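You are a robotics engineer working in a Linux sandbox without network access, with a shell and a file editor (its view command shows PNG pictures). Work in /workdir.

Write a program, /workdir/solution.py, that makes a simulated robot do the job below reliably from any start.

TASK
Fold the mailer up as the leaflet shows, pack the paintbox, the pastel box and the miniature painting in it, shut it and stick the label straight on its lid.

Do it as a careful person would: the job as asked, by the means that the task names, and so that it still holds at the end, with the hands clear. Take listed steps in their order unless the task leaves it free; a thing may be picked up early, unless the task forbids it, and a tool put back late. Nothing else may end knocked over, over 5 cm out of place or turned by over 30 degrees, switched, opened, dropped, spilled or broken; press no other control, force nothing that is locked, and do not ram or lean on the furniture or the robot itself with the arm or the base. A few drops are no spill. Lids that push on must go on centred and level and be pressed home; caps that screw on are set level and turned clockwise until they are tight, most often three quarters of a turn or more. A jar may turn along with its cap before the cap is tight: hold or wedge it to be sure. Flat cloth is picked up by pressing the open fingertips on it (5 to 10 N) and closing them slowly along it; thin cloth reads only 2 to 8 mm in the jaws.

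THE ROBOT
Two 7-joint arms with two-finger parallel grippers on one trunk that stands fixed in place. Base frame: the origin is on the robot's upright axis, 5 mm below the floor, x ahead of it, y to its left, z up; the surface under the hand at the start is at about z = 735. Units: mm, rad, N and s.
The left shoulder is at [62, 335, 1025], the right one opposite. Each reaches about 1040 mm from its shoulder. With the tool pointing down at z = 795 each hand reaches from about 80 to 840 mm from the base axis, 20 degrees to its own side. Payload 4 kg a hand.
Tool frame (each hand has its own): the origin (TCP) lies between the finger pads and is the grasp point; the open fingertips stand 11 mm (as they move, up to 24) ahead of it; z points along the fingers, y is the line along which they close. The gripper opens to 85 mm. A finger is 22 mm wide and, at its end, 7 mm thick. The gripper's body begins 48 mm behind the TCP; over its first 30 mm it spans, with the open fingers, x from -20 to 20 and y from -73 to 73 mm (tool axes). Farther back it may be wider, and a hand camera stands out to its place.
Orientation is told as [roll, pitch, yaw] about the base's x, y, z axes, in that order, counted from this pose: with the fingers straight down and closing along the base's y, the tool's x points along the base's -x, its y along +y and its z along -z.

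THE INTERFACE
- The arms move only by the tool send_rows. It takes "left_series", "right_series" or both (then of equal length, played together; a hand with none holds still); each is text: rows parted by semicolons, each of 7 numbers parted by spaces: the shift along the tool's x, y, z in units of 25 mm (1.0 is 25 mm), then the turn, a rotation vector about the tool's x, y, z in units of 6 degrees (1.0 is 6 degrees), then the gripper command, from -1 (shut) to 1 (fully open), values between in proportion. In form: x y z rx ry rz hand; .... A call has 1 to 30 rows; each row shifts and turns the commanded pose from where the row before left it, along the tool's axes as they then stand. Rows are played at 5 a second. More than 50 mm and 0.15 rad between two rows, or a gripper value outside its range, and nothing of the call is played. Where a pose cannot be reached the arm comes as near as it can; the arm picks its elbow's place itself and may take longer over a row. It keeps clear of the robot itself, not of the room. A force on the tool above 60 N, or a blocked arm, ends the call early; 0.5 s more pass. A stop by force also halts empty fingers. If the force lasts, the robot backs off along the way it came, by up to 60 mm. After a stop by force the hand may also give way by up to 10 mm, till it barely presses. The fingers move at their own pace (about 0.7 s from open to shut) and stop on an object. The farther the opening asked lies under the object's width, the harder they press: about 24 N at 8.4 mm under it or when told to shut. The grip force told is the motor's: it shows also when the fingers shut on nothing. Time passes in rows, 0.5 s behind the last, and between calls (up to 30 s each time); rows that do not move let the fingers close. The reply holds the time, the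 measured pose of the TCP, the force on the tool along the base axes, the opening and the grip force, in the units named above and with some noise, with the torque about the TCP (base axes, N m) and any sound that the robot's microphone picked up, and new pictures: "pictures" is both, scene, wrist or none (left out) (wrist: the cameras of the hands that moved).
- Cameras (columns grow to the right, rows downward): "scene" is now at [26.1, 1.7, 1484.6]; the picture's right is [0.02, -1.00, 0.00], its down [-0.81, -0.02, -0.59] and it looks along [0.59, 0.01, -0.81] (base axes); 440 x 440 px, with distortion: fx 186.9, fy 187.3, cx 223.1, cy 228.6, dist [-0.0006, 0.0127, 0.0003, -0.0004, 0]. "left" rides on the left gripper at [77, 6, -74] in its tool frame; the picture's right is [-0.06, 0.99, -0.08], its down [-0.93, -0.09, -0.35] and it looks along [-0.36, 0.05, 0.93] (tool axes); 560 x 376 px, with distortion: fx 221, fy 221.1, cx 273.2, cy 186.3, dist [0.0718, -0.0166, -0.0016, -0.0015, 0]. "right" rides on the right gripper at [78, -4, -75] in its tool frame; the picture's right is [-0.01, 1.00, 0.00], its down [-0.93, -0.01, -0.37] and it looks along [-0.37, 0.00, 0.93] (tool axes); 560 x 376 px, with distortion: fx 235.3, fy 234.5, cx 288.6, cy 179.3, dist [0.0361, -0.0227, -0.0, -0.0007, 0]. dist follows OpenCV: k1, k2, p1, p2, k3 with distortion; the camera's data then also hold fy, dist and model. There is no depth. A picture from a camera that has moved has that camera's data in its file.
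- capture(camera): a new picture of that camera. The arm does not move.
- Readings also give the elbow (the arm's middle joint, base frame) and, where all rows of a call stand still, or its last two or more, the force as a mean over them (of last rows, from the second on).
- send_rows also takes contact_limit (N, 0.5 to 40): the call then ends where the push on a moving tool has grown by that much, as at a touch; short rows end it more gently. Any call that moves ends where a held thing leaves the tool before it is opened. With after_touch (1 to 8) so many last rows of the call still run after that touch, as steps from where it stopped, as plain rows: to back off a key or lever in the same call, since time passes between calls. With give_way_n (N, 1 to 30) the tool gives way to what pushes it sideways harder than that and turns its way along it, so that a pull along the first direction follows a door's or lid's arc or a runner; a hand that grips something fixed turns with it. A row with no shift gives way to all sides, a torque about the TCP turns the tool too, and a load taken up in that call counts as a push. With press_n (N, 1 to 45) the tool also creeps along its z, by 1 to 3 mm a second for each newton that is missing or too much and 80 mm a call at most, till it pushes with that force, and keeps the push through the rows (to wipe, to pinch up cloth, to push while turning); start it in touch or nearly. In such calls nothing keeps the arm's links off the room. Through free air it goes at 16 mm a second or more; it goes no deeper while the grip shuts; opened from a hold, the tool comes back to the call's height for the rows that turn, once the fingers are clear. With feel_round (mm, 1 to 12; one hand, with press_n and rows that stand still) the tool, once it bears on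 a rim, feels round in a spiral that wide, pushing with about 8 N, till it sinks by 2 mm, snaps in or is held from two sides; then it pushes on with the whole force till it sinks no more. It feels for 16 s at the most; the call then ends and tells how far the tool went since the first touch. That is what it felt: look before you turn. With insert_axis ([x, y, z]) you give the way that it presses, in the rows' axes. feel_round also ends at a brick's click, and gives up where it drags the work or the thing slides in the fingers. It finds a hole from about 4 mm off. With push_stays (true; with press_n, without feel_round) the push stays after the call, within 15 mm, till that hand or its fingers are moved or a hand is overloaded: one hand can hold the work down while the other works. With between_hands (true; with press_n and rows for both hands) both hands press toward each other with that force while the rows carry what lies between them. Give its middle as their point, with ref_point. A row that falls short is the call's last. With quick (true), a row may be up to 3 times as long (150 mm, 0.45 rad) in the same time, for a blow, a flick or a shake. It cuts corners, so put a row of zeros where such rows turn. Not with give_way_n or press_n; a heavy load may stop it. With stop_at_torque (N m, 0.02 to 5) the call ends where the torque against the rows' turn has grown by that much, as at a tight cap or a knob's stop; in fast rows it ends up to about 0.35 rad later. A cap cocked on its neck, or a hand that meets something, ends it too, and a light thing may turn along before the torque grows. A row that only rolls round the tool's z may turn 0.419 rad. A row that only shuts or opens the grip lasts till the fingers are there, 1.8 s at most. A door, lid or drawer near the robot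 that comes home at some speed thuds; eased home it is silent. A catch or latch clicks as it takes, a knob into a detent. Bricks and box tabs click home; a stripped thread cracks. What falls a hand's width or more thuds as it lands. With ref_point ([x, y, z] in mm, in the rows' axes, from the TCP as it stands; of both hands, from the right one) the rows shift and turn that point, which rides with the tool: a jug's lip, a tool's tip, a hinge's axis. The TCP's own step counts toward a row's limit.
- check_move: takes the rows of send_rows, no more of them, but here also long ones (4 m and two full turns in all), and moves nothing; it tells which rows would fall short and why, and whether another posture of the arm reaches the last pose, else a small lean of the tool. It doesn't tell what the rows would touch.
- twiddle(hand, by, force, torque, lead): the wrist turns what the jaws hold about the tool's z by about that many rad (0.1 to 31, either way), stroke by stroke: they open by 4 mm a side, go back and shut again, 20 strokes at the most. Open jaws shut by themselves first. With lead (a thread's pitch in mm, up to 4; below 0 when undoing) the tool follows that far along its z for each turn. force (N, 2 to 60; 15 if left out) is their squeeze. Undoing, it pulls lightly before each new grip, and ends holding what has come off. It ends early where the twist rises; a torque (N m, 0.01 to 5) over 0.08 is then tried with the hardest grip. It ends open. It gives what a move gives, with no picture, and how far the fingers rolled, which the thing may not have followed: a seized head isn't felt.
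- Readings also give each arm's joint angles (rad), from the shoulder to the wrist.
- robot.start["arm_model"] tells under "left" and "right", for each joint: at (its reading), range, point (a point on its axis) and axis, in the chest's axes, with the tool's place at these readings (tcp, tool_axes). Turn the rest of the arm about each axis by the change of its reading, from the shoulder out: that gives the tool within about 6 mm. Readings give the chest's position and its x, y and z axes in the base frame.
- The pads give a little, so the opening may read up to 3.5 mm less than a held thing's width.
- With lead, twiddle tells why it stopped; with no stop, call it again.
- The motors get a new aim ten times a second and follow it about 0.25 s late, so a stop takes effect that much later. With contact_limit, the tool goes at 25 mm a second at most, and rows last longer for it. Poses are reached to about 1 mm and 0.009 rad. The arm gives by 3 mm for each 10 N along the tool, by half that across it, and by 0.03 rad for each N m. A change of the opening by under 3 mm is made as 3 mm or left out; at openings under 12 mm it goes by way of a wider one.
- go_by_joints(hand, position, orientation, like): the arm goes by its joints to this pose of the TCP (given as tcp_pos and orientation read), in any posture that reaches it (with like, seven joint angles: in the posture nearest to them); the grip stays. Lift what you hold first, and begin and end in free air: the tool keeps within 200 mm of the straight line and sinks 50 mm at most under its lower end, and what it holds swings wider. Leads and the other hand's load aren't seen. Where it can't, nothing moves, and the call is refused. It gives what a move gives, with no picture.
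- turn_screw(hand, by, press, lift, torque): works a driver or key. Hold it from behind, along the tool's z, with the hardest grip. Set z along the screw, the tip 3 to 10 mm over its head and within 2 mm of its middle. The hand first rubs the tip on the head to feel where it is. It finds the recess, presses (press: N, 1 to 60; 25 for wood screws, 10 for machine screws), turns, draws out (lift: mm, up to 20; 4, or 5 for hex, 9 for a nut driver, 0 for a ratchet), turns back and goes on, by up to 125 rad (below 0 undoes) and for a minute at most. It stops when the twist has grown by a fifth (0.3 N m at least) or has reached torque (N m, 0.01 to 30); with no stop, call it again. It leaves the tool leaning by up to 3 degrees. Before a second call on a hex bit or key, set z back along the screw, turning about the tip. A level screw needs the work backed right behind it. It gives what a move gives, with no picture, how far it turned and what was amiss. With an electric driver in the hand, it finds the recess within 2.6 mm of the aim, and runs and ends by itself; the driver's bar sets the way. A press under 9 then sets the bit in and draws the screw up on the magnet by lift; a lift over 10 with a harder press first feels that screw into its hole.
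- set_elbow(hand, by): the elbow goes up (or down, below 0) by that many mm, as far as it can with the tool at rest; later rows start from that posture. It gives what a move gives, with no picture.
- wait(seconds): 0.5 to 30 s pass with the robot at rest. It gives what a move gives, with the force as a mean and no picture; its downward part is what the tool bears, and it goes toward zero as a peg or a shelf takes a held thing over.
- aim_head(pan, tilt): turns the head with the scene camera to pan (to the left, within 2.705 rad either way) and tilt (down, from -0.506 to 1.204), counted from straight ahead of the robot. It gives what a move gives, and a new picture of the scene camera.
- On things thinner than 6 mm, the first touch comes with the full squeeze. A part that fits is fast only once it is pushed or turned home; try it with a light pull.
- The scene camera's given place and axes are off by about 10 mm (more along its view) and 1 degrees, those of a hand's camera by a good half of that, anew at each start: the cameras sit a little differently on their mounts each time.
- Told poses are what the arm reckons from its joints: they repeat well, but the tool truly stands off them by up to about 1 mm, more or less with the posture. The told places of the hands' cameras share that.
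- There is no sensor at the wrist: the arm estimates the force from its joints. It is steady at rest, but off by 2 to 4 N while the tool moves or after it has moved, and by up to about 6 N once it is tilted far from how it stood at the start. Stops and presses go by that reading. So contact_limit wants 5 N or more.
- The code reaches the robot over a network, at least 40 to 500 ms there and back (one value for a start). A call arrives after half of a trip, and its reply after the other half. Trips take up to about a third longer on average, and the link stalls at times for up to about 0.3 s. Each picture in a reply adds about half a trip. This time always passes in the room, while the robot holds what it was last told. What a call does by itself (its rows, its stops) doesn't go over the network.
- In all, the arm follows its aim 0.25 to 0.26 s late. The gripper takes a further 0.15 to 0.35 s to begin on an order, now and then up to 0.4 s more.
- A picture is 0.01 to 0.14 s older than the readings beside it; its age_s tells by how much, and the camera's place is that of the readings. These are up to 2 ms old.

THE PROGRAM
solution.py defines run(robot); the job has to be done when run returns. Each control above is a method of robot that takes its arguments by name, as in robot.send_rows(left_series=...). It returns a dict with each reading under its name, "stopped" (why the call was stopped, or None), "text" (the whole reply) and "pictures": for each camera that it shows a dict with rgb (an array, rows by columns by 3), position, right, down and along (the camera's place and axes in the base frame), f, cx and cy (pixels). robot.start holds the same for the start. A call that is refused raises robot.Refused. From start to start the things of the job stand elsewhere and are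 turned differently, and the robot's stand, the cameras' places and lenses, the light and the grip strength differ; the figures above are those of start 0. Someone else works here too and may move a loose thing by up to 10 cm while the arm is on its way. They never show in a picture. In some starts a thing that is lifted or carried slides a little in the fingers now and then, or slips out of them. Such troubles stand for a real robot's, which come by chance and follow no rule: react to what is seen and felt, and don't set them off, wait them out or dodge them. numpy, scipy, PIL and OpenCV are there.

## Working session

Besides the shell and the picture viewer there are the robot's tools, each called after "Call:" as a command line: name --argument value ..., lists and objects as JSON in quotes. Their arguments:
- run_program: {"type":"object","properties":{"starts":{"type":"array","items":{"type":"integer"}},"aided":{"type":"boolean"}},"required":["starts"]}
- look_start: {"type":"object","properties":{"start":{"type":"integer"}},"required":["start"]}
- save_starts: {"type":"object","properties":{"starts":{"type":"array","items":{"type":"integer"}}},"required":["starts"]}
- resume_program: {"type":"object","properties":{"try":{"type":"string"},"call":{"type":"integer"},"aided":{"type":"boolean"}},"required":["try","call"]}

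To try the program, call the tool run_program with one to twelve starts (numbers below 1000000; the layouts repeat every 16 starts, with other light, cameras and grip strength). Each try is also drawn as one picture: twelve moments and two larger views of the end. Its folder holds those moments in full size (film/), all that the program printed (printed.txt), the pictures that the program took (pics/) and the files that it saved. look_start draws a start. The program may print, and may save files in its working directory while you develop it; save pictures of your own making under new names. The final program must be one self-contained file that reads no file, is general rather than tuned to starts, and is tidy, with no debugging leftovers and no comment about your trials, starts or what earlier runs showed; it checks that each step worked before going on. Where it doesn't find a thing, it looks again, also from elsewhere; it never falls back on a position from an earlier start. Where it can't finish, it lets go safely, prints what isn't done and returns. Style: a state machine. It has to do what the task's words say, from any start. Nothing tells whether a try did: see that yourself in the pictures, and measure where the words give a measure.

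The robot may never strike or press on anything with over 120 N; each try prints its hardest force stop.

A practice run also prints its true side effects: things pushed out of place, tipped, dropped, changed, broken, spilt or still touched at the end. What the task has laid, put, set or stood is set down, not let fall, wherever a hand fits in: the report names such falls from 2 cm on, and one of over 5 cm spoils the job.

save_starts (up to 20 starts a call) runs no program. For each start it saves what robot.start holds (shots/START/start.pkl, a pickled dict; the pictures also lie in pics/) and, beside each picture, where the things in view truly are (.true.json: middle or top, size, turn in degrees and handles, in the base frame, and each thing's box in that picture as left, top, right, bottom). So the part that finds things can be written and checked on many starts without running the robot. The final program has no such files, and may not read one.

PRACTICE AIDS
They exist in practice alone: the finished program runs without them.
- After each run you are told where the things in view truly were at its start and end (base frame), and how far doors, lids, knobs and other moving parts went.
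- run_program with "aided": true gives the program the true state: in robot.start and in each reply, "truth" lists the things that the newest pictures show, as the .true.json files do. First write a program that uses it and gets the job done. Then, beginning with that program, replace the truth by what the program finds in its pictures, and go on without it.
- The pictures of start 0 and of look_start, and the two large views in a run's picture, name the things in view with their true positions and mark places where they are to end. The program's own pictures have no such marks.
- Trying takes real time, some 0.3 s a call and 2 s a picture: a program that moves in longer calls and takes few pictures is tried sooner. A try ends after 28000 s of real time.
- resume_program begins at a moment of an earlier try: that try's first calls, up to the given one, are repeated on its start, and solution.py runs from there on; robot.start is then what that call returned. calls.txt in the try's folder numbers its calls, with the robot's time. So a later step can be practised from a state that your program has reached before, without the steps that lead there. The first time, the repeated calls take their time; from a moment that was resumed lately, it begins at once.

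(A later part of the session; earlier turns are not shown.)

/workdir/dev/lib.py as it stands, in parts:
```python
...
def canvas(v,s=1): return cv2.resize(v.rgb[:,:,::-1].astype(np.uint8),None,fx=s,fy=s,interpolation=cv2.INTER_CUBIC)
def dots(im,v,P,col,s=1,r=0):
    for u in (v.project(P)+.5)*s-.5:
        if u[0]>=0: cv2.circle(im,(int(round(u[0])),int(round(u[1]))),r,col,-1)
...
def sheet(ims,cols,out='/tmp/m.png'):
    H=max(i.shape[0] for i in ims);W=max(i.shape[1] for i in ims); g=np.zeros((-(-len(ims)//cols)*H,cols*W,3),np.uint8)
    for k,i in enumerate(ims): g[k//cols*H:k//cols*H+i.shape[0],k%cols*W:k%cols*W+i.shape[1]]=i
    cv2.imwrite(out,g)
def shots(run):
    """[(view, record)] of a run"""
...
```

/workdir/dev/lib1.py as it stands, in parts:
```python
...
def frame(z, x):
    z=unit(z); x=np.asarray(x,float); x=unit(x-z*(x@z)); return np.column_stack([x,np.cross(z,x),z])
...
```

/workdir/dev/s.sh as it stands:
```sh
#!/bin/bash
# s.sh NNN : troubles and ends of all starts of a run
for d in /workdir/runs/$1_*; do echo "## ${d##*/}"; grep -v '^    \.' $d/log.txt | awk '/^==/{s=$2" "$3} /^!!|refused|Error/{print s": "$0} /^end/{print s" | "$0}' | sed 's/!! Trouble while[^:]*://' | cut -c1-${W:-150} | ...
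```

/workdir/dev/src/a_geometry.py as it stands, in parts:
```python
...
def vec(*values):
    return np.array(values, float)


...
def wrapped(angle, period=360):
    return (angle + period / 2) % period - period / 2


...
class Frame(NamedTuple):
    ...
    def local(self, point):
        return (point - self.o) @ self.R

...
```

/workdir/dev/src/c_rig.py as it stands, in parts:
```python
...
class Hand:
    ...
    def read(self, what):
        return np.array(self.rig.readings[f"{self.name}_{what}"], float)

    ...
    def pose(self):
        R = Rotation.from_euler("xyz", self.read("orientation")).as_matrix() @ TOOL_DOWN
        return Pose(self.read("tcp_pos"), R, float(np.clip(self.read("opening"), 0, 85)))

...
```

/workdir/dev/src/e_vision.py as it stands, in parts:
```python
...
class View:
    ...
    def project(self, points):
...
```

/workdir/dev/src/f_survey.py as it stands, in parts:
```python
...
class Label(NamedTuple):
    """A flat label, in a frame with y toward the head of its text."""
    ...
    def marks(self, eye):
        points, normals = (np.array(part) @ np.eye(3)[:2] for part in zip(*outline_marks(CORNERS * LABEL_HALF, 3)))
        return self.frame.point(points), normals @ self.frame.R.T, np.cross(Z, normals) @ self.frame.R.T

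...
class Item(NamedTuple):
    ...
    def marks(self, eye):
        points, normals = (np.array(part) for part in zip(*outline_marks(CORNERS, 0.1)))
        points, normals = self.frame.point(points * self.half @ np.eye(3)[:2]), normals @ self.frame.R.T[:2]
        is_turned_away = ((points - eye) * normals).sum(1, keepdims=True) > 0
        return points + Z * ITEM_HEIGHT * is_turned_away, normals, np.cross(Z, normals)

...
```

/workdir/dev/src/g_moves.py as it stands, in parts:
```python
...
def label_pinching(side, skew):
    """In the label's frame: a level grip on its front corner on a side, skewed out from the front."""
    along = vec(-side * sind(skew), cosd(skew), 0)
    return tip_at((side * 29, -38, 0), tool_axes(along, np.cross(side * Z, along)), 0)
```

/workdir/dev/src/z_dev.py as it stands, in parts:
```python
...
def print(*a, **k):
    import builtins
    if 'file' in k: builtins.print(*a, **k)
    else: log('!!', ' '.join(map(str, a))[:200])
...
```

```bash
cd /workdir; dev/s.sh 075; for d in runs/075_*; do grep -v '^    \.' $d/log.txt | grep ' lab\[' | tail -1 | sed 's/.*lab\[/lab[/' ; done
```

```text
## 075_start119
LEFT_EARS #478:    refused go_by_joints it found no way there; nothing moved
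FINISH #894: !! The mailer is packed, shut and labelled.
FINISH #894 | end #896 t1660 real 63115..65882 cpu 181
## 075_start120
FINISH #976: !! The mailer is packed, shut and labelled.
FINISH #976 | end #978 t1940 real 63115..66211 cpu 167
## 075_start121
MAKE_ROOM #58:  the miniature painting has moved
MAKE_ROOM #83:  the left arm has no free way to where it is needed
PACK_PASTELS #690:  stopped in row 6 (left hand): the held thing left the tool; the commanded pose is now the measured one
FINISH #975: !! The mailer is packed, shut and labelled.
FINISH #975 | end #977 t1794 real 63147..65941 cpu 167
## 075_start122
RAISE_BACK #195:  the back wall still lies flat
LEFT_EARS #563:    refused go_by_joints it found no way there; nothing moved
FINISH #989: !! The mailer is packed, shut and labelled.
FINISH #989 | end #991 t1850 real 63147..66042 cpu 166
## 075_start123
RAISE_BACK #262:  the back wall still lies flat
LEFT_EARS #596:    refused go_by_joints it found no way there; nothing moved
FINISH #1029: !! The mailer is packed, shut and labelled.
FINISH #1029 | end #1031 t2247 real 63115..66453 cpu 185
## 075_start124
PACK_PAINTING #647:  the miniature painting has moved
FIRST_WING #780:    refused go_by_joints it found no way there; nothing moved
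CREASE_TUCK #846:    refused go_by_joints it found no way there; nothing moved
FINISH #981: !! The mailer is packed, shut and labelled.
FINISH #981 | end #983 t1931 real 63179..66150 cpu 176
## 075_start125
PEEL #861:    refused go_by_joints it found no way there; nothing moved
SMOOTH #900:  the label is not on the lid
SMOOTH #958:  the label is not on the lid
SMOOTH #1017:  the label is not on the lid
SMOOTH #1076:  the label is not on the lid
SMOOTH #1135:  the label is not on the lid
SMOOTH #1194:  the label is not on the lid
SMOOTH #1194: !! Not done: pressing the label down; taking the hands away
SMOOTH #1194 | end #1244 t2381 real 63179..66672 cpu 164
## 075_start126
MAKE_ROOM #50:  stopped in row 7 (left hand): the held thing left the tool; the commanded pose is now the measured one
RAISE_BACK #193:  the back wall still lies flat
RAISE_BACK #288:  the back wall still lies flat
PACK_PASTELS #817:  stopped in row 12 (left hand): the held thing left the tool; the commanded pose is now the measured one
CREASE_TUCK #970:    refused go_by_joints it found no way there; nothing moved
FINISH #1113: !! The mailer is packed, shut and labelled.
FINISH #1113 | end #1115 t2295 real 63145..66454 cpu 183
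## 075_start127
PACK_PAINTING #594:  the miniature painting has moved
FIRST_WING #730:    refused go_by_joints it found no way there; nothing moved
CREASE_TUCK #801:    refused go_by_joints it found no way there; nothing moved
FINISH #941: !! The mailer is packed, shut and labelled.
FINISH #941 | end #943 t1841 real 63146..66115 cpu 181
## 075_start128
FINISH #952: !! The mailer is packed, shut and labelled.
FINISH #952 | end #954 t1866 real 63179..66015 cpu 156
## 075_start129
LEFT_EARS #584:    refused go_by_joints it found no way there; nothing moved
PEEL #940:    refused go_by_joints it found no way there; nothing moved
FINISH #1020: !! The mailer is packed, shut and labelled.
FINISH #1020 | end #1022 t1988 real 63179..66141 cpu 176
## 075_start130
SHUT #861:  the left arm has no free way to where it is needed
SHUT #885:  the left arm has no free way to where it is needed
SHUT #898:  the left arm has no free way to where it is needed
SHUT #911:  the left arm has no free way to where it is needed
SHUT #924:  the left arm has no free way to where it is needed
SHUT #937:  the left arm has no free way to where it is needed
SHUT #937: !! Not done: shutting the lid; peeling the label off; laying the label on the lid; tacking the label down and letting go of it; pressing th
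SHUT #937 | end #944 t2040 real 63115..65913 cpu 135
lab[32 11 72] y3 t2
lab[25  2 72] y2 t2
lab[26  2 72] y3 t2
lab[24  0 72] y2 t2
lab[29  2 71] y5 t2
lab[28  8 72] y-0 t2
lab[28  3 71] y4 t2
lab[26  2 71] y3 t2
lab[25 -1 71] y2 t2
lab[27  2 71] y3 t2
```

```bash
cd /workdir && cat dev/g.sh dev/l.sh; dev/g.sh 075_start125 858 915 | cut -c1-170; sed -n '/^LABEL_PLACE/,$p' dev/src/g_moves.py; grep -n "def label_" -A12 dev/src/g_moves.py | head -60
```

```text
#!/bin/bash
# g.sh RUN FROM TO : verbose log lines
awk -v a=$2 -v b=$3 '/^    \./{n=substr($1,2)+0} n>=a&&n<=b' /workdir/runs/$1/log.txt | sed 's/  */ /g;s/\[ /[/g;s/\. \]/]/g;s/\. / /g' | cut -c1-${W:-170}
#!/bin/bash
# l.sh RUN FROMSTATE TOSTATE : state log
grep -v '^    \.' /workdir/runs/$1/log.txt | awk -v a="== $2" -v b="== $3" 'index($0,a)==1{p=1} index($0,b)==1{exit} p' | sed 's/  */ /g;s/\[ /[/g;s/ tilt0//;s/ cpu.*//;s/\.\]/]/;s/\. / /;s/!! Trouble while[^:]*:/!!/' | ( [ -z "$E" ] && sed 's/err\[[^]]*\] [-0-9.]*//' || cat ) | cut -c1-${W:-200}
 .859 t1728 s reach:1749 l[-137 -27.3 266] F[0 0 2] g59.6 s0.39
 .860 t1729 w look:1820
 I a0.78 #861 [496 4.] -73.7 err[0.1 0.2 -0.2] -0.3 tilt0 BW=91(91) FW=89(89) L=91(91) LLW=78(94) RLW=95 TF=90(88) min[0 -2 10] y91 t0 pas[-1 -1 26] y-90 t0 pai[-2 -8 41]
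== PEEL #861 t1729 cpu155
 .862 t1742 g stand_aside:1773 l[-486.8 62.9 226.3] F[-2 0 0] g59.6 s0.62
 .863 t1745 g stand_aside:1773 l[-731 -125.6 313.3] F[-1 1 2] g59.6 s0.71
 .864 t1749 g reach:1749 r[535.6 -52.3 248.3] F[0 0 2] g27.6 s0.61
 .865 t1752 g reach:1749 r[363.7 -40.2 177.5] F[2 0 0] g27.6 s0.35
 .866 t1753 s reach:1749 r[363.9 -40.1 177.6] F[1 1 1] g27.6 s0.36
 .867 t1755 w look:1820
 .869 t1758 g reach:1749 r[391.5 80.9 247.4] F[2 1 2] g27.6 s0.64
 .870 t1761 g reach:1749 r[427.3 -27.1 169] F[0 0 1] g27.6 s0.91
 .871 t1762 s reach:1749 r[428.9 -27.1 170.6] F[1 0 1] g27.6 s0.91
 .872 t1763 w look:1820
 .874 t1767 g stand_aside:1773 r[555.1 -502.3 308.1] F[1 0 0] g27.6 s0.71
 .875 t1770 g peel:2352 l[-651.4 234.8 317.5] F[-1 -1 3] g59.6 s0.94
 .876 t1773 g peel:2352 l[-304.2 442.6 397] F[-1 -1 4] g59.6 s1.02
 refused go_by_joints it found no way there; nothing moved
 .877 t1775 g peel:2352 l[-93.2 432.4 451] F[0 -1 1] g59.6 s1.06
 refused go_by_joints it found no way there; nothing moved
 .878 t1778 g peel:2352 l[108.1 343.6 457.1] F[1 -2 2] g59.6 s1.09
 .879 t1781 g peel:2352 l[418.4 -343.9 147.2] F[0 0 2] g59.6 s1.01
 .880 t1784 g peel:2352 l[312.5 -27.2 75.6] F[1 -1 3] g59.6 s0.67
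 .881 t1786 s peel:2352 l[316.2 -24.2 76.9] F[2 1 2] g19.6 s0.66
 .882 t1788 s peel:2354 l[359 1.7 77.3] F[0 -1 3] g19.6 s0.79
 .883 t1791 s peel:2355 l[359.1 1.7 75.9] F[1 -1 4] g0.4 s0.79
 .884 t1798 s peel:2356 l[357.4 4.1 117.2] F[1 0 1] g0.4 s0.89
 .885 t1803 s peel:2356 l[357.8 4.2 147.8] F[-1 0 2] g0.4 s0.92
== LAY #885 t1803 cpu156
 .886 t1804 s lay:2364 l[358.3 3.6 188.3] F[-1 -2 2] g0.4 s0.97
 .887 t1808 s lay:2365 l[-6.8 -20.7 187.7] F[0 0 2] g0.4 s0.18
 .888 t1808 s lay:2366 l[-6.7 -21.9 175] F[0 1 4] g0.4 s0.20
 .889 t1811 s lay:2367 l[-7.2 -22.1 140.9] F[-1 2 4] g0.4 s0.24
== TACK #889 t1811 cpu156
 .890 t1816 s reach:1749 r[90.1 31.5 148.2] F[2 0 1] g0.0 s0.98
 .891 t1818 s follow:1757 r[51.9 35.2 93.5] F[0 1 2] g0.0 s1.10
 .892 t1819 s follow:1757 r[52 34.5 74.9] F[1 -1 3] g0.0 s1.12
 .893 t1821 s dab:2386 r[51.9 34.5 74.6] F[0 -2 10] g0.0 s1.12
 .894 t1823 s tack:2377 l[-6.8 -22.7 140.2] F[1 1 4] g12.0 s0.24
 .895 t1826 s tack:2378 l[-18.7 -49.8 146.8] F[1 1 4] g12.0 s0.15
 .896 t1826 s tack:2379 l[-43.9 -52.2 172.2] F[-1 1 3] g12.0 s0.09
 .897 t1830 g stand_aside:1773 l[-222.1 235.7 147.5] F[2 -1 2] g12.0 s0.40
 .898 t1833 g stand_aside:1773 l[-604.9 355.4 365.9] F[0 -2 2] g12.0 s0.71
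 .899 t1836 g stand_aside:1773 l[-837.1 94.5 311.3] F[-1 -1 0] g12.0 s0.77
 .900 t1839 g stand_aside:1773 l[-730.2 -125.9 308.8] F[0 -1 0] g12.0 s0.70
== SMOOTH #900 t1839 cpu156
 .901 t1840 s withdraw:1763 r[51.9 34.4 74.9] F[0 -1 3] g0.0 s1.12
 .902 t1842 s withdraw:1766 r[70.4 34.7 141.5] F[0 1 1] g0.0 s0.99
 .903 t1843 s reach:1749 r[54.9 33.2 97.6] F[1 1 1] g0.0 s1.10
 .904 t1844 s follow:1757 r[55.2 34.2 96.1] F[2 0 2] g0.0 s1.11
 .905 t1845 s follow:1757 r[54.8 34.2 75.6] F[1 -1 2] g0.0 s1.11
 .906 t1847 s dab:2386 r[54.8 34.8 74.7] F[0 1 7] g0.0 s1.10
 .907 t1848 s follow:1757 r[54.3 35.5 95.3] F[1 1 1] g0.0 s1.11
 .908 t1850 s follow:1757 r[21.6 35.3 95.3] F[1 0 2] g0.0 s1.12
 .909 t1851 s follow:1757 r[21.4 35.1 75.4] F[-1 -2 0] g0.0 s1.13
 .910 t1853 s dab:2386 r[21.3 35.4 74.9] F[-1 1 6] g0.0 s1.12
 .911 t1854 s follow:1757 r[21.6 34.8 95.4] F[1 0 2] g0.0 s1.12
 .912 t1855 s follow:1757 r[-11.3 35.1 96] F[0 0 0] g0.0 s1.12
 .913 t1856 s follow:1757 r[-11.4 34.7 75.3] F[1 0 1] g0.0 s1.16
 .914 t1858 s dab:2386 r[-11.4 35.4 74.8] F[1 1 8] g0.0 s1.15
 .915 t1859 s follow:1757 r[-11.2 35.1 96] F[0 0 1] g0.0 s1.12
232:def label_pinching(side, skew):
233-    """In the label's frame: a level grip on its front corner on a side, skewed out from the front."""
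234-    along = vec(-side * sind(skew), cosd(skew), 0)
235-    return tip_at((side * 29, -38, 0), tool_axes(along, np.cross(side * Z, along)), 0)
236-
237-
```

View /workdir/runs/075_start125/film.png

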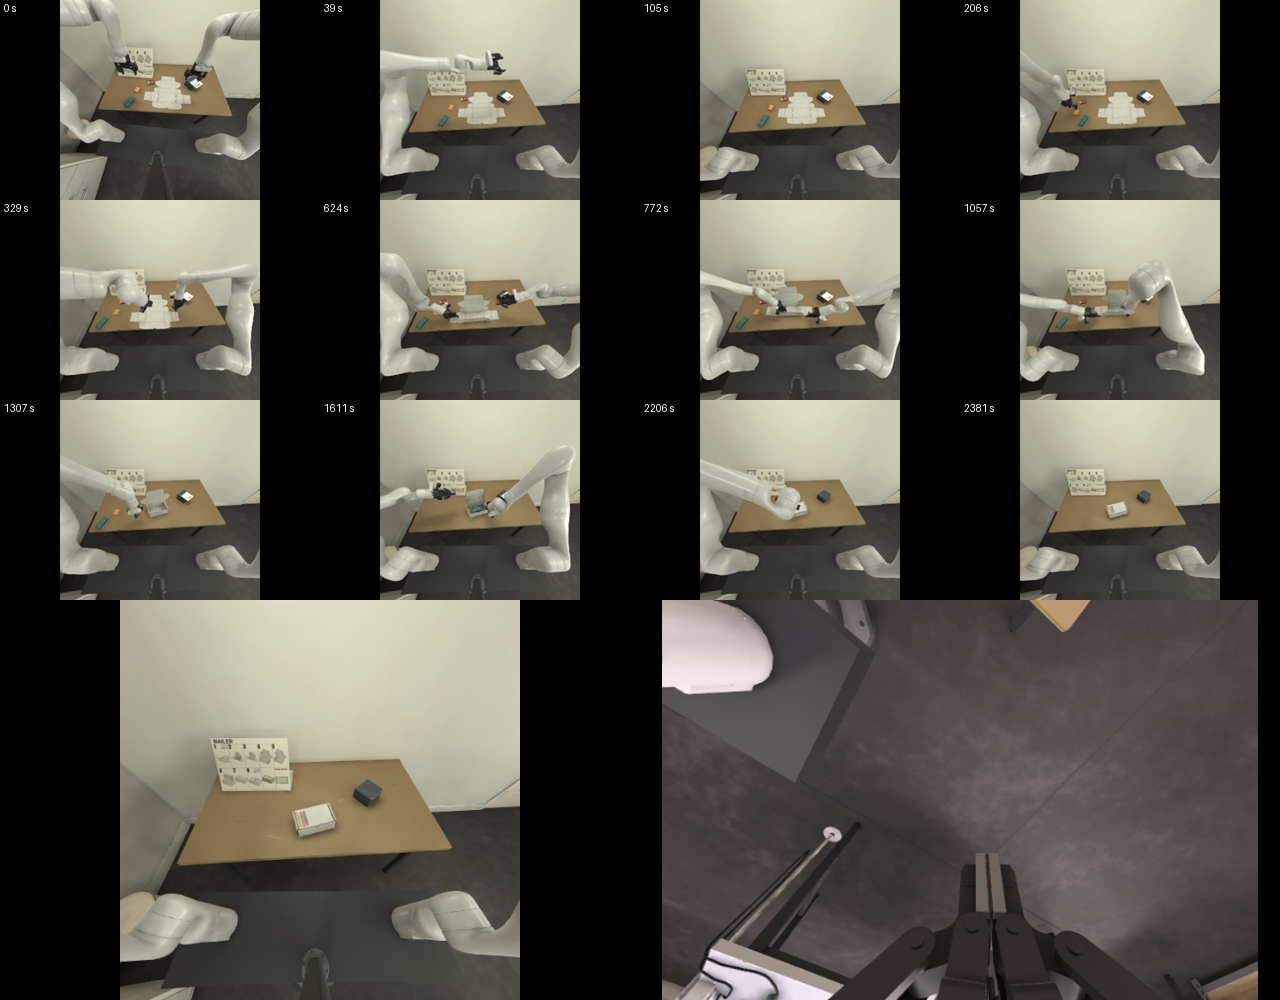

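```bash
cd /workdir && cat dev/src/h_plan.py; for s in 119 123 124; do echo; awk '/^== PEEL/{p=1} /^== SMOOTH/{exit} p' runs/075_start$s/log.txt | grep -E 'peel:235[4-6]|lay|tack|dab' | sed 's/  */ /g' | cut -c1-120; done
```

```text
# ---------------------------------------------------------------- where on the table to work

def locked(side):
    return {(OUTER, side): 90, (TOP, side): 90, (INNER, side): 90, (EAR, side, FRONT): 90, (EAR, side, BACK): 90}


UPRIGHT = {FRONT: 89, BACK: 89}
TRAY = {**UPRIGHT, **locked(RIGHT), **locked(LEFT)}
CLOSED = {**TRAY, BACK: 90, LID: 90, TUCK: 90, (WING, RIGHT): 90, (WING, LEFT): 90}
AJAR = {**CLOSED, LID: 54, TUCK: 57}
TURNING_POINT = vec(0, 44, 0)
DRAGGING_SPOTS = np.array([(205, 0, 0), (118, 190, 0), (0, 265, 0), (-118, 190, 0), (-205, 0, 0), (-122, -90, 0), (0, -95, 0),
                           (122, -90, 0)])
LABEL_PLACE = vec(22, 2, 72)


def label_laying(side, skew):
    """The hand tips the label's far edge down to the lid, from as low as its knuckles allow."""
    pinch = label_pinching(side, skew)
    pose = pinch.swung(pinch.tip, turn(X, -15)).moved(LABEL_PLACE).moved(0, 6, 36)
    lift = max(0, 4 - clearance(*swept_balls([pose.opened(12)]), Mailer(level_frame(0, 0, 0, 0), CLOSED).blocks()).min())
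    return pose.moved(0, 0.3 * lift, 1.2 * lift)


def label_dabbing(side, x, y):
    return tip_at(LABEL_PLACE + (x, y, 0), inward_tool(side, 15), 0).resting(LABEL_PLACE[2])


def wall_work(side):
    """The hands and paths by which the hand on a side creases the front and back walls."""
    back = [tuck_walk(side).hover] + tuck_walk(side).path[::3]
    back += sweep(partial(back_raising, side), 10, 130, 30) + [back_creasing(side, 149)]
    front = [front_walk(side).hover] + front_walk(side).path[::3] + [front_raising(28), front_raising(66)]
    pins = [rocking_pin(-side, 6), rocking_pin(-side, -9)], [middle_pin(-side)], [flap_pin(-side)]
    return [(side, back), (side, front), (side, sweep(partial(front_creasing, side), 30, 149, 60))] + [(-side, pin) for pin in pins]


def side_work(side):
    rolling = [flap_walk(side).hover] + flap_walk(side).path[2::3] + sweep(partial(flap_raising, side), 8, 90, 20)
    rolling += sweep(partial(flap_rolling, side), 0, 166, 45) + [deep_hold(side), deep_hold(side).raised(-30)]
    ears = [(side, overfolding(partial(ear_folding, side, wall, 85), -10, 156, 40)) for wall in (BACK, FRONT)]
    walls = [(side, overfolding(partial(wall_squaring, side, wall), 75, 95, 40)) for wall in (BACK, FRONT) if side == RIGHT]
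    steadying = base_pin(LEFT) if side == RIGHT else deep_hold(RIGHT)
    return [(side, rolling), *ears, *walls, (-side, [steadying, steadying.raised(-20)])]


def lid_work(side):
    shutting = [lid_clasping(side, lid, tuck) for lid, tuck in ((0, 52), (0, 110), (20, 115), (62, 118))]
    shutting = [shutting[0].moved(side * 30, 0, 60), *shutting, *(lid_pushing(side, lid) for lid in (68, 89))]
    work = [(side, shutting), (side, sweep(partial(tuck_gripping, side, TRAY, TUCK), 0, 90, 45)), (RIGHT, [label_laying(RIGHT, 60)])]
    for hand in SIDES:
        holding = light_hold(hand)
        work += [(hand, [holding.backed(70), holding]), (hand, overfolding(partial(wing_folding, hand, TRAY), 0, 162, 55))]
    return work


class Stage(NamedTuple):
    """A part of the folding that is done at one place: its work, the sides that may lead it, the folds made before it,
    and the points that need the table under them."""
    work: Callable
    sides: tuple
    folds: dict
    supported: list


WALLS, RIGHT_SIDE, LEFT_SIDE, CLOSING = range(4)
STAGES = [Stage(wall_work, SIDES, {}, list(product((-80, 80), (-100, 280), [0])) + [(-170, 0, 0), (170, 0, 0)]),
          Stage(side_work, (RIGHT,), UPRIGHT, list(product((-100, 230), (-60, 60), [0]))),
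          Stage(side_work, (LEFT,), {**UPRIGHT, **locked(RIGHT)}, list(product((-230, 100), (-60, 60), [0]))),
          Stage(lid_work, SIDES, TRAY, list(product((-100, 100), (-80, 80), [0])))]


class Place(NamedTuple):
    """How well a place suits a stage, the mailer's frame there, and the side whose hand leads."""
    merit: float
    frame: Frame
    side: int


def low_balls(work, height):
    """The parts of the hands that pass below a height during some work."""
    centres, radii = swept_balls([pose for _, path in work for pose in path])
    is_low = centres[..., 2] - radii < height
    return centres[is_low], np.broadcast_to(radii, is_low.shape)[is_low]


def choose_place(stage, near, hands, table, obstacles):
    """The place at which both arms can best do a stage, with a liking for one near a point."""
    candidates, card = [], card_points(stage.folds)
    for side in stage.sides:
        work = stage.work(side)
        centres, radii = low_balls(work, 320)
        for x, y, yaw in product(range(430, 611, 20), range(-360, 361, 30), range(-130, -49, 8)):
            frame = level_frame(x, y, table.frame.o[2], yaw)
            gaps = [table.inside(frame.point(stage.supported)), clearance(frame.point(card), 0, obstacles),
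                    clearance(frame.point(centres), radii, obstacles)]
            cost = length(frame.o - near) / 2000 + abs(x - 510) / 1500 + abs(y) / 3000 + abs(yaw + 90) / 300
            candidates.append((min(1, np.concatenate(gaps).min() / 35), cost, frame, side, work))
    best = Place(-0.3, None, 0)
    for room, cost, frame, side, work in sorted(candidates, key=lambda entry: entry[1] - entry[0])[:700]:
        for _ in work:
            if room - cost > best.merit:
                room = min(room, hands[work[0][0]].best_ease(frame.path(work[0][1]), obstacles))
            if room - cost > best.merit:
                work.append(work.pop(0))
        if room - cost > best.merit:
            best = Place(room - cost, frame, side)
    if best.frame is None:
        raise Trouble("the table has no room to fold the mailer within reach")
    return best


def sliding_way(start, goal, stage, table, obstacles):
    """Close-set frames on which the mailer slides to where it has room to turn, turns, and slides on to a goal."""
    ends, swing = [frame.point(TURNING_POINT) for frame in (start, goal)], wrapped(goal.yaw - start.yaw)
    card = card_points(stage.folds) + Z * 20

    def way_through(via, stride):
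        stops = [np.append(point, start.yaw + angle) for point, angle in ((ends[0], 0), (via, 0), (via, swing), (ends[1], swing))]
        states = [state for a, b in pairwise(stops) for state in np.linspace(a, b, int(length((b - a) * (1, 1, 0, 4)) / stride) + 2)]
        return [level_frame(*state[:3] - turn(Z, state[3]) @ TURNING_POINT, state[3]) for state in states]

    def cost(via):
        gaps = clearance(np.array([frame.point(card) for frame in way_through(via, 40)]), 0, obstacles).min(1)
        lack = max(0, min(30, gaps[0], gaps[-1]) - gaps.min()) + max(0, 160 - table.inside(via))
        return length(via - ends).sum() + 20 * lack + 2 * np.maximum(0, 30 - gaps).sum()

    return way_through(min((ends[0] + (x, y, 0) for x, y in product(range(-150, 151, 25), repeat=2)), key=cost), 14)


def needed_floor(start, places, table, obstacles):
    """Points on the table over which the mailer will slide or the hands will pass low."""
    points = []
    for stage, place in zip(STAGES, places):
        card = card_points(stage.folds) * (1, 1, 0)
        points += [frame.point(card) for frame in sliding_way(start, place.frame, stage, table, obstacles)]
        points.append(place.frame.point(low_balls(stage.work(place.side), ITEM_HEIGHT + 25)[0] * (1, 1, 0)))
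        start = place.frame
    return np.vstack(points)


def free_spot(item, floor, table, obstacles, shoulder):
    """The nearest place for an item that is off the needed floor, clear of other things and within easy reach."""
    spots = item.frame.o + np.array(list(product(range(-400, 401, 20), range(-500, 501, 20), [0])))
    size = length(item.half)
    lack = np.maximum.reduce([size + 45 - KDTree(floor).query(spots)[0], size + 15 - table.inside(spots),
                              55 - clearance(spots, size, obstacles), abs(length((spots - shoulder)[:, :2]) - 470) - 180])
    return item.moved(spots[(length(spots - item.frame.o) + 20 * np.maximum(lack, 0)).argmin()] - item.frame.o)



 .829 t1554 s peel:2354 r[ 490.2 -278.1 75.9] F[ 1 -1 4] g19.5 s0.38
 .830 t1556 s peel:2355 r[ 490.4 -278.4 76.4] F[ 2 -1 5] g0.3 s0.38
 .831 t1562 s peel:2356 r[ 491. -275.4 114.7] F[1 0 2] g0.3 s0.42
 .832 t1566 s peel:2356 r[ 490.7 -276.1 146.5] F[-1 -1 1] g0.3 s0.39
 .833 t1567 s lay:2364 r[ 490.8 -276.5 184.3] F[ 0 -1 2] g0.3 s0.34
 .834 t1571 s lay:2365 r[ 50.1 -28.9 185.6] F[1 0 3] g0.3 s0.39
 .835 t1572 s lay:2366 r[ 51.5 -29.1 146.5] F[0 0 4] g0.3 s0.42
 .836 t1575 s lay:2367 r[ 52.5 -29.2 111.1] F[1 1 2] g0.3 s0.46
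 .840 t1584 s dab:2386 l[-8.1 35.2 76. ] F[ 2 1 10] g0.0 s0.88
 .841 t1586 s tack:2377 r[ 52. -29. 111.2] F[0 1 2] g12.0 s0.46
 .842 t1588 s tack:2378 r[ 64.5 -55.1 117.7] F[-1 1 2] g12.0 s0.39
 .843 t1590 s tack:2379 r[ 84.7 -66.9 145.3] F[ 0 -1 2] g12.0 s0.36

 .966 t2115 s peel:2354 r[ 401.8 -426.2 77.9] F[-1 2 -5] g20.5 s0.39
 .967 t2117 s peel:2355 r[ 401.9 -426.4 77.8] F[-1 2 -4] g0.5 s0.39
 .968 t2124 s peel:2356 r[ 404. -425.9 116.8] F[ 0 2 -5] g0.5 s0.36
 .969 t2128 s peel:2356 r[ 403.7 -426.6 148.9] F[-1 4 -5] g0.5 s0.32
 .970 t2129 s lay:2364 r[ 403.6 -426.3 187.9] F[-1 2 -5] g0.5 s0.26
 .971 t2134 s lay:2365 r[ 49. -31.9 190.8] F[-1 3 -4] g0.5 s0.70
 .972 t2136 s lay:2366 r[ 51.4 -29.2 148.3] F[-2 5 -2] g0.5 s0.75
 .973 t2139 s lay:2367 r[ 51.1 -28.5 112.8] F[ 0 4 -2] g0.5 s0.78
 .977 t2148 s dab:2386 l[-7.9 35.3 77.2] F[ 0 -1 15] g0.0 s0.93
 .978 t2150 s tack:2377 r[ 50.7 -28.5 113. ] F[ 0 4 -4] g12.0 s0.78
 .979 t2153 s tack:2378 r[ 62.9 -55.2 118.9] F[ 0 4 -4] g12.0 s0.71
 .980 t2154 s tack:2379 r[ 87.1 -61.5 145.7] F[ 0 4 -4] g12.0 s0.70

 .917 t1818 s peel:2354 r[ 496.7 -197.2 75.7] F[ 2 -3 -4] g19.6 s0.29
 .918 t1820 s peel:2355 r[ 497. -197.2 75.9] F[ 1 -3 -4] g0.4 s0.29
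 .919 t1827 s peel:2356 r[ 496.4 -193.9 114.7] F[ 1 -1 -4] g0.4 s0.41
 .920 t1831 s peel:2356 r[ 496.3 -193.9 146.6] F[ 1 1 -6] g0.4 s0.38
 .921 t1832 s lay:2364 r[ 495.9 -194.1 180.4] F[ 1 0 -4] g0.4 s0.34
 .922 t1836 s lay:2365 r[ 49.1 -31. 183. ] F[ 3 -1 -3] g0.4 s0.27
 .923 t1837 s lay:2366 r[ 50.7 -29.8 143.6] F[ 3 -1 -3] g0.4 s0.30
 .924 t1840 s lay:2367 r[ 51.5 -29. 108. ] F[ 3 -1 -2] g0.4 s0.34
 .928 t1848 s dab:2386 l[-7.7 34.6 75.9] F[ 1 -3 10] g0.0 s0.87
 .929 t1850 s tack:2377 r[ 50.9 -29.1 108.2] F[ 2 -1 -1] g12.0 s0.33
 .930 t1853 s tack:2378 r[ 63.3 -56. 114.4] F[ 0 0 -4] g12.0 s0.25
 .931 t1854 s tack:2379 r[ 81.3 -73.1 143.7] F[ 2 -1 -4] g12.0 s0.16
```

```bash
cd /workdir && sed -n 1,200p dev/lib.py | cut -c1-220
```

```text
# dev helper: loads the modules into one namespace
import glob,json,pickle,sys,time,numpy as np,cv2
for _f in sorted(glob.glob('/workdir/dev/src/[a-y]_*.py')): exec(compile(open(_f).read(),_f,'exec'))
np.set_printoptions(precision=1,suppress=True,linewidth=200,legacy="1.25")
class _S:
    class Refused(Exception): pass
    def __init__(s,n): s.start=pickle.load(open(f'/workdir/shots/{n}/start.pkl','rb'))
def shot(n):
    rig=Rig(_S(n)); c,r=(np.concatenate(p) for p in zip(*(h.balls() for h in rig.hands.values())))
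    T={t['name']:t for k in ('left','right','scene') for t in json.load(open(f'/workdir/shots/{n}/pics/000_{k}.true.json'))['things']}
    return rig,{k:View(p,np.zeros(7),c,r) for k,p in rig.robot.start['pictures'].items()},T
def canvas(v,s=1): return cv2.resize(v.rgb[:,:,::-1].astype(np.uint8),None,fx=s,fy=s,interpolation=cv2.INTER_CUBIC)
def dots(im,v,P,col,s=1,r=0):
    for u in (v.project(P)+.5)*s-.5:
        if u[0]>=0: cv2.circle(im,(int(round(u[0])),int(round(u[1]))),r,col,-1)
def wire(im,v,b,col,s=1):
    C=np.array(list(product(*zip(b.low,b.high))),float)
    for i in range(8):
        for k in (1,2,4):
            if not i&k: dots(im,v,b.frame.point(np.linspace(C[i],C[i|k],40)),col,s)
def sheet(ims,cols,out='/tmp/m.png'):
    H=max(i.shape[0] for i in ims);W=max(i.shape[1] for i in ims); g=np.zeros((-(-len(ims)//cols)*H,cols*W,3),np.uint8)
    for k,i in enumerate(ims): g[k//cols*H:k//cols*H+i.shape[0],k%cols*W:k%cols*W+i.shape[1]]=i
    cv2.imwrite(out,g)
def shots(run):
    """[(view, record)] of a run"""
    d=glob.glob(f'/workdir/runs/{run}*')[0]; recs=[eval(l,{**globals(),'array':np.array,'inf':np.inf}) for l in open(d+'/shots.txt')]
    files=sorted(glob.glob(d+'/pics/*.png'),key=lambda f:int(f.split('/')[-1].split('_')[0])); files=[f for f in files if '/000_' not in f]; out=[]
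    for r in recs[::-1]:
        while r['camera'] not in files[-1].split('/')[-1]: files.pop()
        f=files.pop(); p=json.load(open(f[:-4]+'.json')); p['rgb']=cv2.imread(f)[:,:,::-1]
        class R: start=r['readings']
        rig=Rig(R); r['file']=f; r['rig']=rig
        out.append((View(p,np.r_[r["job"]["mounts"][r["camera"]],0][:7],*(np.concatenate(q) for q in zip(*(h.balls() for h in rig.hands.values())))),r))
    return out[::-1]
def _short(n): return ''.join(w[0] for w in n.split()[1:]).upper()
def mine(k):
    if isinstance(k, str): return _short('m ' + k)
    return NAMES[k[1]][0].upper() + (k[2][0].upper() + 'E' if k[0] == EAR else 'LW' if k[0] == WING else _short('m ' + k[0]))
def inspections(run):
    """[(n, views, guess job, true mailer)]; angles not in view are taken from the nearest earlier/later record"""
    S=shots(run); ns={int(l.split('#')[1].split()[0]) for l in open(glob.glob(f'/workdir/runs/{run}*')[0]+'/log.txt') if l.startswith('   I a')}; out=[]
    for i,(v,r) in enumerate(S):
        if r['n'] in ns:
            k=i
            while S[k-1][1]['n'] not in ns and S[k-1][1]['camera']==r['camera'] and i-k<NV-1: k-=1
            g=r['job']['mailer']; T={}
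            for _,q in S[k:i+1]: T.update(q['truth'])
            T.setdefault('mailer',dict(centre=g.frame.o,yaw=g.frame.yaw))
            A={_short(n):t['now'] for n,t in T.items() if 'now' in t}
            out.append((r['n'],[a for a,_ in S[k:i+1]],r['job'],Mailer(level_frame(*T['mailer']['centre'][:2],g.frame.o[2],T['mailer']['yaw']),{c:A[mine(c)] for c in PANELS if mine(c) in A})))
    return out
NV=2
def overlay(v,m,s=2,pad=25):
    im=canvas(v,s); e=Edges(v,m,2.5); P=m.marks(v.eye)[0]; dots(im,v,P[e.sought],(0,0,255),s,1); dots(im,v,P[e.found[abs(e.misses(m))<1.3]],(0,200,0),s,1)
    U=v.project(P); a=np.maximum(U.min(0)-pad,0).astype(int)*s; b=(U.max(0)+pad).astype(int)*s
    return im[a[1]:b[1],a[0]:b[0]]
def job_at(run,n):
    """a Job in the state of a capture or state start (no robot)"""
    d=glob.glob(f'/workdir/runs/{run}*')[0]
    r=[eval(l,{**globals(),'array':np.array,'inf':np.inf}) for f in ('/data.txt','/shots.txt') for l in open(d+f) if l.startswith("{'n': %d,"%n)][0]
    class R: start=r['readings']
    j=Job(R); j.__dict__.update(r['job'])
    for k,(aim,load) in r['aims'].items(): j.hands[k].aim,j.hands[k].load=aim,np.array(load).reshape(-1,4)
    return j
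def why(j,side,path):
    h=j.hands[side]; a=h.around(j.blocks()); rows=filled_in(path)
    P,e=h.arm.options(rows,h.joints,a)
    print('n',len(P),'ease %.2f'%e.max(initial=-9),'noarm %.2f'%h.arm.ease(P,rows,Surroundings(a.blocks)).max(),'bare %.2f'%h.arm.ease(P,rows,Surroundings(h.body)).max(),'gap0',a.gaps(*swept_balls(path[:1])).min().round(
      'routes',[Router(h.arm,h.tool_balls(),a,h.joints,P[k]).search() is not None for k in np.argsort(-e)[:3]])
    return P,e
```

```bash
cd /workdir && cat > dev/labs.py <<'E'
exec(open('/workdir/dev/lib.py').read())
for d in sorted(sum((glob.glob(f'/workdir/runs/{p}_*') for p in sys.argv[1:]),[])):
    try: st={l.split("'state': '")[1].split("'")[0]:int(l[6:].split(',')[0]) for l in reversed(open(d+'/data.txt').readlines())}
    except Exception: continue
    if 'SMOOTH' not in st: continue
    recs=[eval(l,{**globals(),'array':np.array,'inf':np.inf}) for l in open(d+'/shots.txt') if int(l[6:].split(',')[0])>=st['PEEL']]
    a=[r for r in recs if r['n']<st['LAY'] and 'label' in r['truth']][-1]; b=[r for r in recs if r['n']>st['SMOOTH']][1]
    L=b['job']['label'].frame; T=a['truth']['label']; m=b['job']['mailer'].frame; M=b['truth'].get('mailer'); F=b['truth'].get('label')
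    s='%s grip%s labyaw %.0f fit err %s %.1f'%(d[14:],b['job']['label_grip'],L.yaw,L.local(vec(*T['centre'])),wrapped(T['yaw']-L.yaw))
    if M: s+=' | mailer err %.1f'%wrapped(M['yaw']-m.yaw)
    if F: s+=' | final %s %.1f'%(m.local(vec(*F['centre'])),wrapped(F['yaw']-m.yaw))
    print(s)
E
python3 dev/labs.py 066 067 075
```

```text
066_start100 grip(1, 60) labyaw -78 fit err [-264.5  -29.5   88.2] 8.8 | final [21.9 -2.9 71.7] 0.2
066_start101 grip(1, 75) labyaw -97 fit err [-344.9  180.1   90.6] 29.4 | final [22.9 -5.6 71.2] 0.2
066_start102 grip(-1, 75) labyaw -117 fit err [-471.1    5.2   92. ] 38.6 | mailer err -8.9 | final [ 28.8 -10.4 113.4] -3.9
066_start87 grip(1, 60) labyaw -88 fit err [-530.9  122.1   87.3] 20.9 | final [23.1 -0.5 71.1] 1.8
066_start88 grip(1, 60) labyaw -92 fit err [-402.2  -70.7   88.7] 23.0 | mailer err -0.2 | final [23.7 -1.3 71.5] -0.2
066_start90 grip(1, 45) labyaw -75 fit err [-423.9  -83.6   84.4] 7.3 | final [23.2 -1.6 71.2] 1.3
066_start93 grip(-1, 75) labyaw -49 fit err [-372.3  141.8   90.7] -30.8 | mailer err -0.1 | final [ 23.6 -13.5  71.5] 0.9
066_start96 grip(1, 75) labyaw -100 fit err [-235.5  -82.    90.6] 23.8 | final [23.6 -5.9 71. ] -0.3
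066_start98 grip(1, 60) labyaw -75 fit err [-286.8  126.8   89.6] 8.3 | final [22.8 -4.3 71.4] -0.5
066_start99 grip(1, 60) labyaw -75 fit err [-299.8  -66.6   87.9] 7.1 | final [24.4 -2.1 71.1] 1.3
067_start110 grip(1, 60) labyaw -98 fit err [-0.1  0.5 -2.3] 0.4 | mailer err -0.1 | final [26.  -1.2 70.4] 2.9
075_start119 grip(1, 60) labyaw -88 fit err [ 0.  -0.3 -0.8] 0.2 | mailer err -0.1 | final [31.6 10.8 72.1] 2.9
075_start120 grip(1, 60) labyaw -92 fit err [-0.3 -0.1 -0.9] 0.0 | mailer err 0.4 | final [25.6  1.5 71.7] 2.4
075_start121 grip(1, 60) labyaw -88 fit err [-0.9  0.4 -1.1] 0.1 | mailer err 0.1 | final [25.7  1.7 71.6] 3.1
075_start122 grip(1, 45) labyaw -75 fit err [ 0.2  0.5 -1. ] 0.3 | mailer err 0.1 | final [23.5 -0.2 71.7] 2.1
075_start123 grip(1, 75) labyaw -109 fit err [ 0.5 -0.8 -1.4] 0.1 | mailer err 0.1 | final [28.7  1.1 71.4] 5.1
075_start124 grip(1, 45) labyaw -59 fit err [ 0.   0.7 -1.3] -0.3 | mailer err -0.1 | final [28.2  7.5 72. ] -0.1
075_start125 grip(-1, 83) labyaw -49 fit err [-0.1 -0.2 -1.2] 0.1 | mailer err -0.3 | final [-725.8 -137.3  268.3] 45.7
075_start126 grip(1, 60) labyaw -98 fit err [-0.   0.2 -2.3] 0.4 | mailer err 0.1 | final [28.5  3.2 71. ] 4.1
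075_start127 grip(1, 60) labyaw -101 fit err [-0.2  0.  -1.6] -0.1 | mailer err 0.2 | final [26.9  1.3 71.2] 3.2
075_start128 grip(1, 75) labyaw -100 fit err [-0.1  1.  -2.7] -0.4 | mailer err -0.3 | final [25.3 -0.9 70.6] 1.7
075_start129 grip(1, 60) labyaw -107 fit err [-0.4  0.3 -1.4] 0.5 | mailer err 0.0 | final [26.7  1.  71. ] 3.0
```

```bash
cd /workdir && ls runs/066_start100 dev | head -80; for s in 066_start100 066_start87 066_start93 066_start102; do echo $s; awk '/^== PEEL/{p=1} /^== SMOOTH/{exit} p' runs/$s/log.txt | grep -E 'lay|tack|dab|follow' | sed 's/  */ /g' | cut -c1-120; done; grep -n "def inward_tool" -A5 dev/src/g_moves.py
```

```text
dev:
cam.py
crop.py
dry.py
dry2.py
ed.py
fake.py
fake2.py
firsts.py
g.sh
jt.py
kin.py
l.sh
labs.py
layouts.pkl
lg.sh
lib.py
lib0.py
lib1.py
mk.sh
mkitems.py
mont.py
s.sh
src
steps.py
titems.py
x_shut.py
x_shut2.py

runs/066_start100:
calls.txt
data.txt
film
film.png
log.txt
pics
printed.txt
shots.txt
solution.py
066_start100
 .852 t1655 s lay:2295 r[ 50.8 -33.2 142. ] F[-2 1 2] g0.4 s0.45
 .853 t1658 s lay:2296 r[ 51.2 -33. 106.8] F[-2 0 2] g0.4 s0.49
 .855 t1661 s follow:1697 l[-7.3 34.6 94.8] F[ 0 -1 1] g0.0 s0.87
 .856 t1662 s follow:1697 l[-7.4 34.5 76.7] F[ 0 -1 5] g0.0 s0.85
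 .857 t1664 s dab:2314 l[-7. 34.2 75.6] F[ 1 -1 13] g0.0 s0.84
 .858 t1667 s tack:2305 r[ 48.2 -32.7 105.7] F[-2 -1 2] g12.0 s0.49
 .859 t1670 s tack:2306 r[ 63.4 -59.6 112.9] F[-3 1 1] g12.0 s0.42
 .860 t1671 s tack:2307 r[ 84.3 -71.2 140.9] F[-2 -1 0] g12.0 s0.37
066_start87
 .911 t1929 s lay:2295 r[ 50.5 -30.7 141.8] F[1 3 3] g0.3 s0.46
 .912 t1932 s lay:2296 r[ 50.8 -30.5 106.3] F[2 3 4] g0.3 s0.50
 .914 t1936 s follow:1697 l[-9.4 35.2 95.2] F[0 1 0] g0.0 s0.84
 .915 t1938 s follow:1697 l[-9. 35.2 76.9] F[1 0 4] g0.0 s0.83
 .916 t1940 s dab:2314 l[-8.6 35. 76.2] F[ 2 0 11] g0.0 s0.82
 .917 t1942 s tack:2305 r[ 51.1 -30.8 106.2] F[0 2 5] g12.1 s0.50
 .918 t1945 s tack:2306 r[ 63. -57.7 112.5] F[0 5 2] g12.1 s0.42
 .919 t1946 s tack:2307 r[ 84.3 -70.4 140.6] F[1 3 3] g12.1 s0.37
066_start93
 .885 t1782 s lay:2295 l[ -5.4 -34. 143.8] F[-1 -1 2] g0.4 s0.12
 .886 t1784 s lay:2296 l[ -2.9 -37.4 123.3] F[ 1 -1 37] g0.4 s0.13
 .888 t1788 s follow:1697 r[51.8 34.9 94.9] F[ 1 0 -1] g0.0 s1.06
 .889 t1790 s follow:1697 r[50.7 35.4 77.8] F[-1 0 3] g0.0 s1.10
 .890 t1792 s dab:2314 r[50.8 35.7 76.6] F[-1 0 10] g0.0 s1.12
 .891 t1794 s tack:2305 l[ -0.6 -36. 125.1] F[ 4 0 39] g9.2 s0.13
 .892 t1796 s tack:2306 l[-17.2 -59.5 114.6] F[-1 1 1] g12.1 s0.10
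 .893 t1797 s tack:2307 l[-41.6 -66. 141.2] F[0 0 0] g12.1 s0.02
066_start102
 .999 t1882 s lay:2295 l[ -8.8 -32.7 141.9] F[ 0 1 -1] g0.5 s0.25
 .1000 t1884 s lay:2296 l[ -8.6 -33.1 106.6] F[0 1 1] g0.5 s0.30
 .1005 t1897 s follow:1697 r[52.7 34.2 94.8] F[1 0 0] g0.0 s0.77
 .1006 t1899 s follow:1697 r[51.7 34.3 79. ] F[ 0 -1 6] g0.0 s0.80
 .1007 t1900 s dab:2314 r[51.7 34.3 78.4] F[ 1 -2 15] g0.0 s0.81
 .1008 t1903 s tack:2305 l[ -6.7 -32.8 106. ] F[-1 2 -1] g12.0 s0.31
 .1009 t1906 s tack:2306 l[-20.9 -59.1 112.6] F[ 0 2 -2] g12.0 s0.23
 .1010 t1907 s tack:2307 l[-45. -66. 139.6] F[ 0 2 -2] g12.0 s0.18
12:def inward_tool(side, lean, tilt=0):
13-    """Fingers that close along y, with the hand leaning out to a side and tilted to the front."""
14-    return turn(X, tilt) @ turn(Y, side * lean) @ tool_axes(-Z, -side * X)
15-
16-
17-def sideways_tool(side, lean, yaw=0):
```

```bash
cd /workdir && diff <(sed -n '/# ---- labelling/,/def finish/p' runs/066_start100/solution.py) <(sed -n '/# ---- labelling/,/def finish/p' solution.py); grep -n "def label_laying" -A8 runs/066_start100/solution.py;  grep -n "def label_pinching" -A6 runs/066_start100/solution.py; grep "^LABEL_PLACE" runs/066_start100/solution.py; dev/l.sh 066_start102 PEEL XX; ls runs/066_start102/pics | tail -8
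```

```text
26,28c26,30
<             path = sum(self.label_paths(*grip), [])
<             return min(self.hands[grip[0]].merit(path, self.table.fixtures()), clearance(*swept_balls(path[:2]), self.mailer.blocks()).min() / 30,
<                        clearance(*swept_balls([path[-1].backed(40)]), self.label.feeder()[:1]).min() / 30)
---
>             side, skew = grip
>             path = sum(self.label_paths(side, skew), [])
>             to_mailer = clearance(*swept_balls(path[:2]), self.mailer.blocks()).min()
>             to_feeder = clearance(*swept_balls([path[-1].backed(40)]), self.label.feeder()[:1]).min()
>             return min(self.hands[side].merit(path, self.table.fixtures()), to_mailer / 30, to_feeder / 30) - ((skew - 60) / 45) ** 2
31c33
<         self.label_grip = side, _ = max(product(SIDES, (60, 75, 45)), key=merit)
---
>         self.label_grip = side, _ = max(product(SIDES, (45, 60, 75, 83)), key=merit)
38a41
>         require(not hand.is_empty, "the fingers did not get hold of the label")
41,43d43
<         hand.move(paths[2], stride=25, swing=0.1)
<         self.view("scene")
<         self.look(-side, self.mailer.frame.point((-side * 130, -40, 390)), self.mailer.frame.point((22, 0, 180)))
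46,47c46,49
<         """Lower the label until its far edge lies on the lid."""
<         hand, (*_, (laying,)) = self.hands[self.label_grip[0]], self.label_paths(*self.label_grip)
---
>         """Carry the label over, and lower it until its far edge lies on the lid."""
>         hand, (*_, carrying, (laying,)) = self.hands[self.label_grip[0]], self.label_paths(*self.label_grip)
>         hand.move([hand.aim.raised(carrying[0].p[2] - hand.aim.p[2])], stride=25)
>         hand.reach([carrying[1], laying], self.blocks())
49a52
>         require(not hand.is_empty, "the label has slipped out of the fingers")
71,74c74,81
<         for x, y in ((0, 32), (-33, 32), (33, 0), (0, 0), (-33, 0), (33, -32), (0, -32), (-33, -32)):
<             self.hands[side].move([self.hands[side].aim.raised(24)])
<             self.dab(side, label_dabbing(side, side * x, y))
<         self.inspect(side)
---
>         dabs = [label_dabbing(side, side * x, y) for y, x in product((32, 0, -32), (33, 0, -33))]
>         self.approach(side, [pose.raised(24) for pose in dabs])
>         for pose in dabs:
>             self.dab(side, pose)
>             self.follow(side, [pose.raised(20)])
>         views = self.inspect(side)
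>         require(self.is_shut(views), "the lid has come up")
>         require(max(printed_share(view, self.mailer.frame.point(LABEL_PLACE)) for view in views) > 0.06, "the label is not on the lid")
1392:def label_laying(side, skew):
1393-    pinch = label_pinching(side, skew)
1394-    return pinch.swung(pinch.tip, turn(X, -15)).moved(LABEL_PLACE).moved(0, 4, 36)
1395-
1396-
1397-def label_dabbing(side, x, y):
1398-    return tip_at(LABEL_PLACE + (x, y, 0), inward_tool(side, 15), 0).resting(LABEL_PLACE[2])
1399-
1400-
1372:def label_pinching(side, skew):
1373-    """In the label's frame: a level grip on its front corner on a side, skewed out from the front."""
1374-    along = vec(-side * sind(skew), cosd(skew), 0)
1375-    return tip_at((side * 29, -38, 0), tool_axes(along, np.cross(side * Z, along)), 0)
1376-
1377-
1378-# ---------------------------------------------------------------- where on the table to work
LABEL_PLACE = vec(22, 2, 72)
== PEEL #967 t1796
== LAY #998 t1880
== TACK #1000 t1884
== SMOOTH #1014 t1920
 I a0.77 #1055 [523 133] -83.5  BW=91(91) FW=92(91) L=54(54) lab[14 -1 113] y5 t34
== FINISH #1055 t1973
!! The mailer is packed, shut and labelled.
end #1057 t1981 real 42350..45765
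967_left.json
967_left.png
973_left.json
973_left.png
977_left.json
977_left.png
980_left.json
980_left.png
```

```bash
cd /workdir && cat > /tmp/t.py <<'E'
exec(open('/workdir/dev/lib.py').read())
ims=[]
for s in (100,87,93,102,96,98):
    d=f'/workdir/runs/066_start{s}'
    st={l.split("'state': '")[1].split("'")[0]:int(l[6:].split(',')[0]) for l in reversed(open(d+'/data.txt').readlines())}
    v,r=[x for x in shots(f'066_start{s}') if x[1]['n']==st['LAY']][0]
    side,skew=r['job']['label_grip']; h=r['rig'].hands[side]; P=label_pinching(side,skew)
    R=h.pose.R@P.R.T; L=Label(Frame(h.pose.tip-R@P.tip,R))
    im=canvas(v,3); dots(im,v,L.marks(v.eye)[0],(0,0,255),3,1); u=v.project(L.frame.o[None])[0]*3; u=np.clip(u.astype(int),(210,210),None)
    ims.append(im[u[1]-210:u[1]+210,u[0]-210:u[0]+210]); print(s,side,skew)
sheet(ims,3)
E
python3 /tmp/t.py
```

```text
100 1 60
87 1 60
93 -1 75
102 -1 75
96 1 75
98 1 60
```

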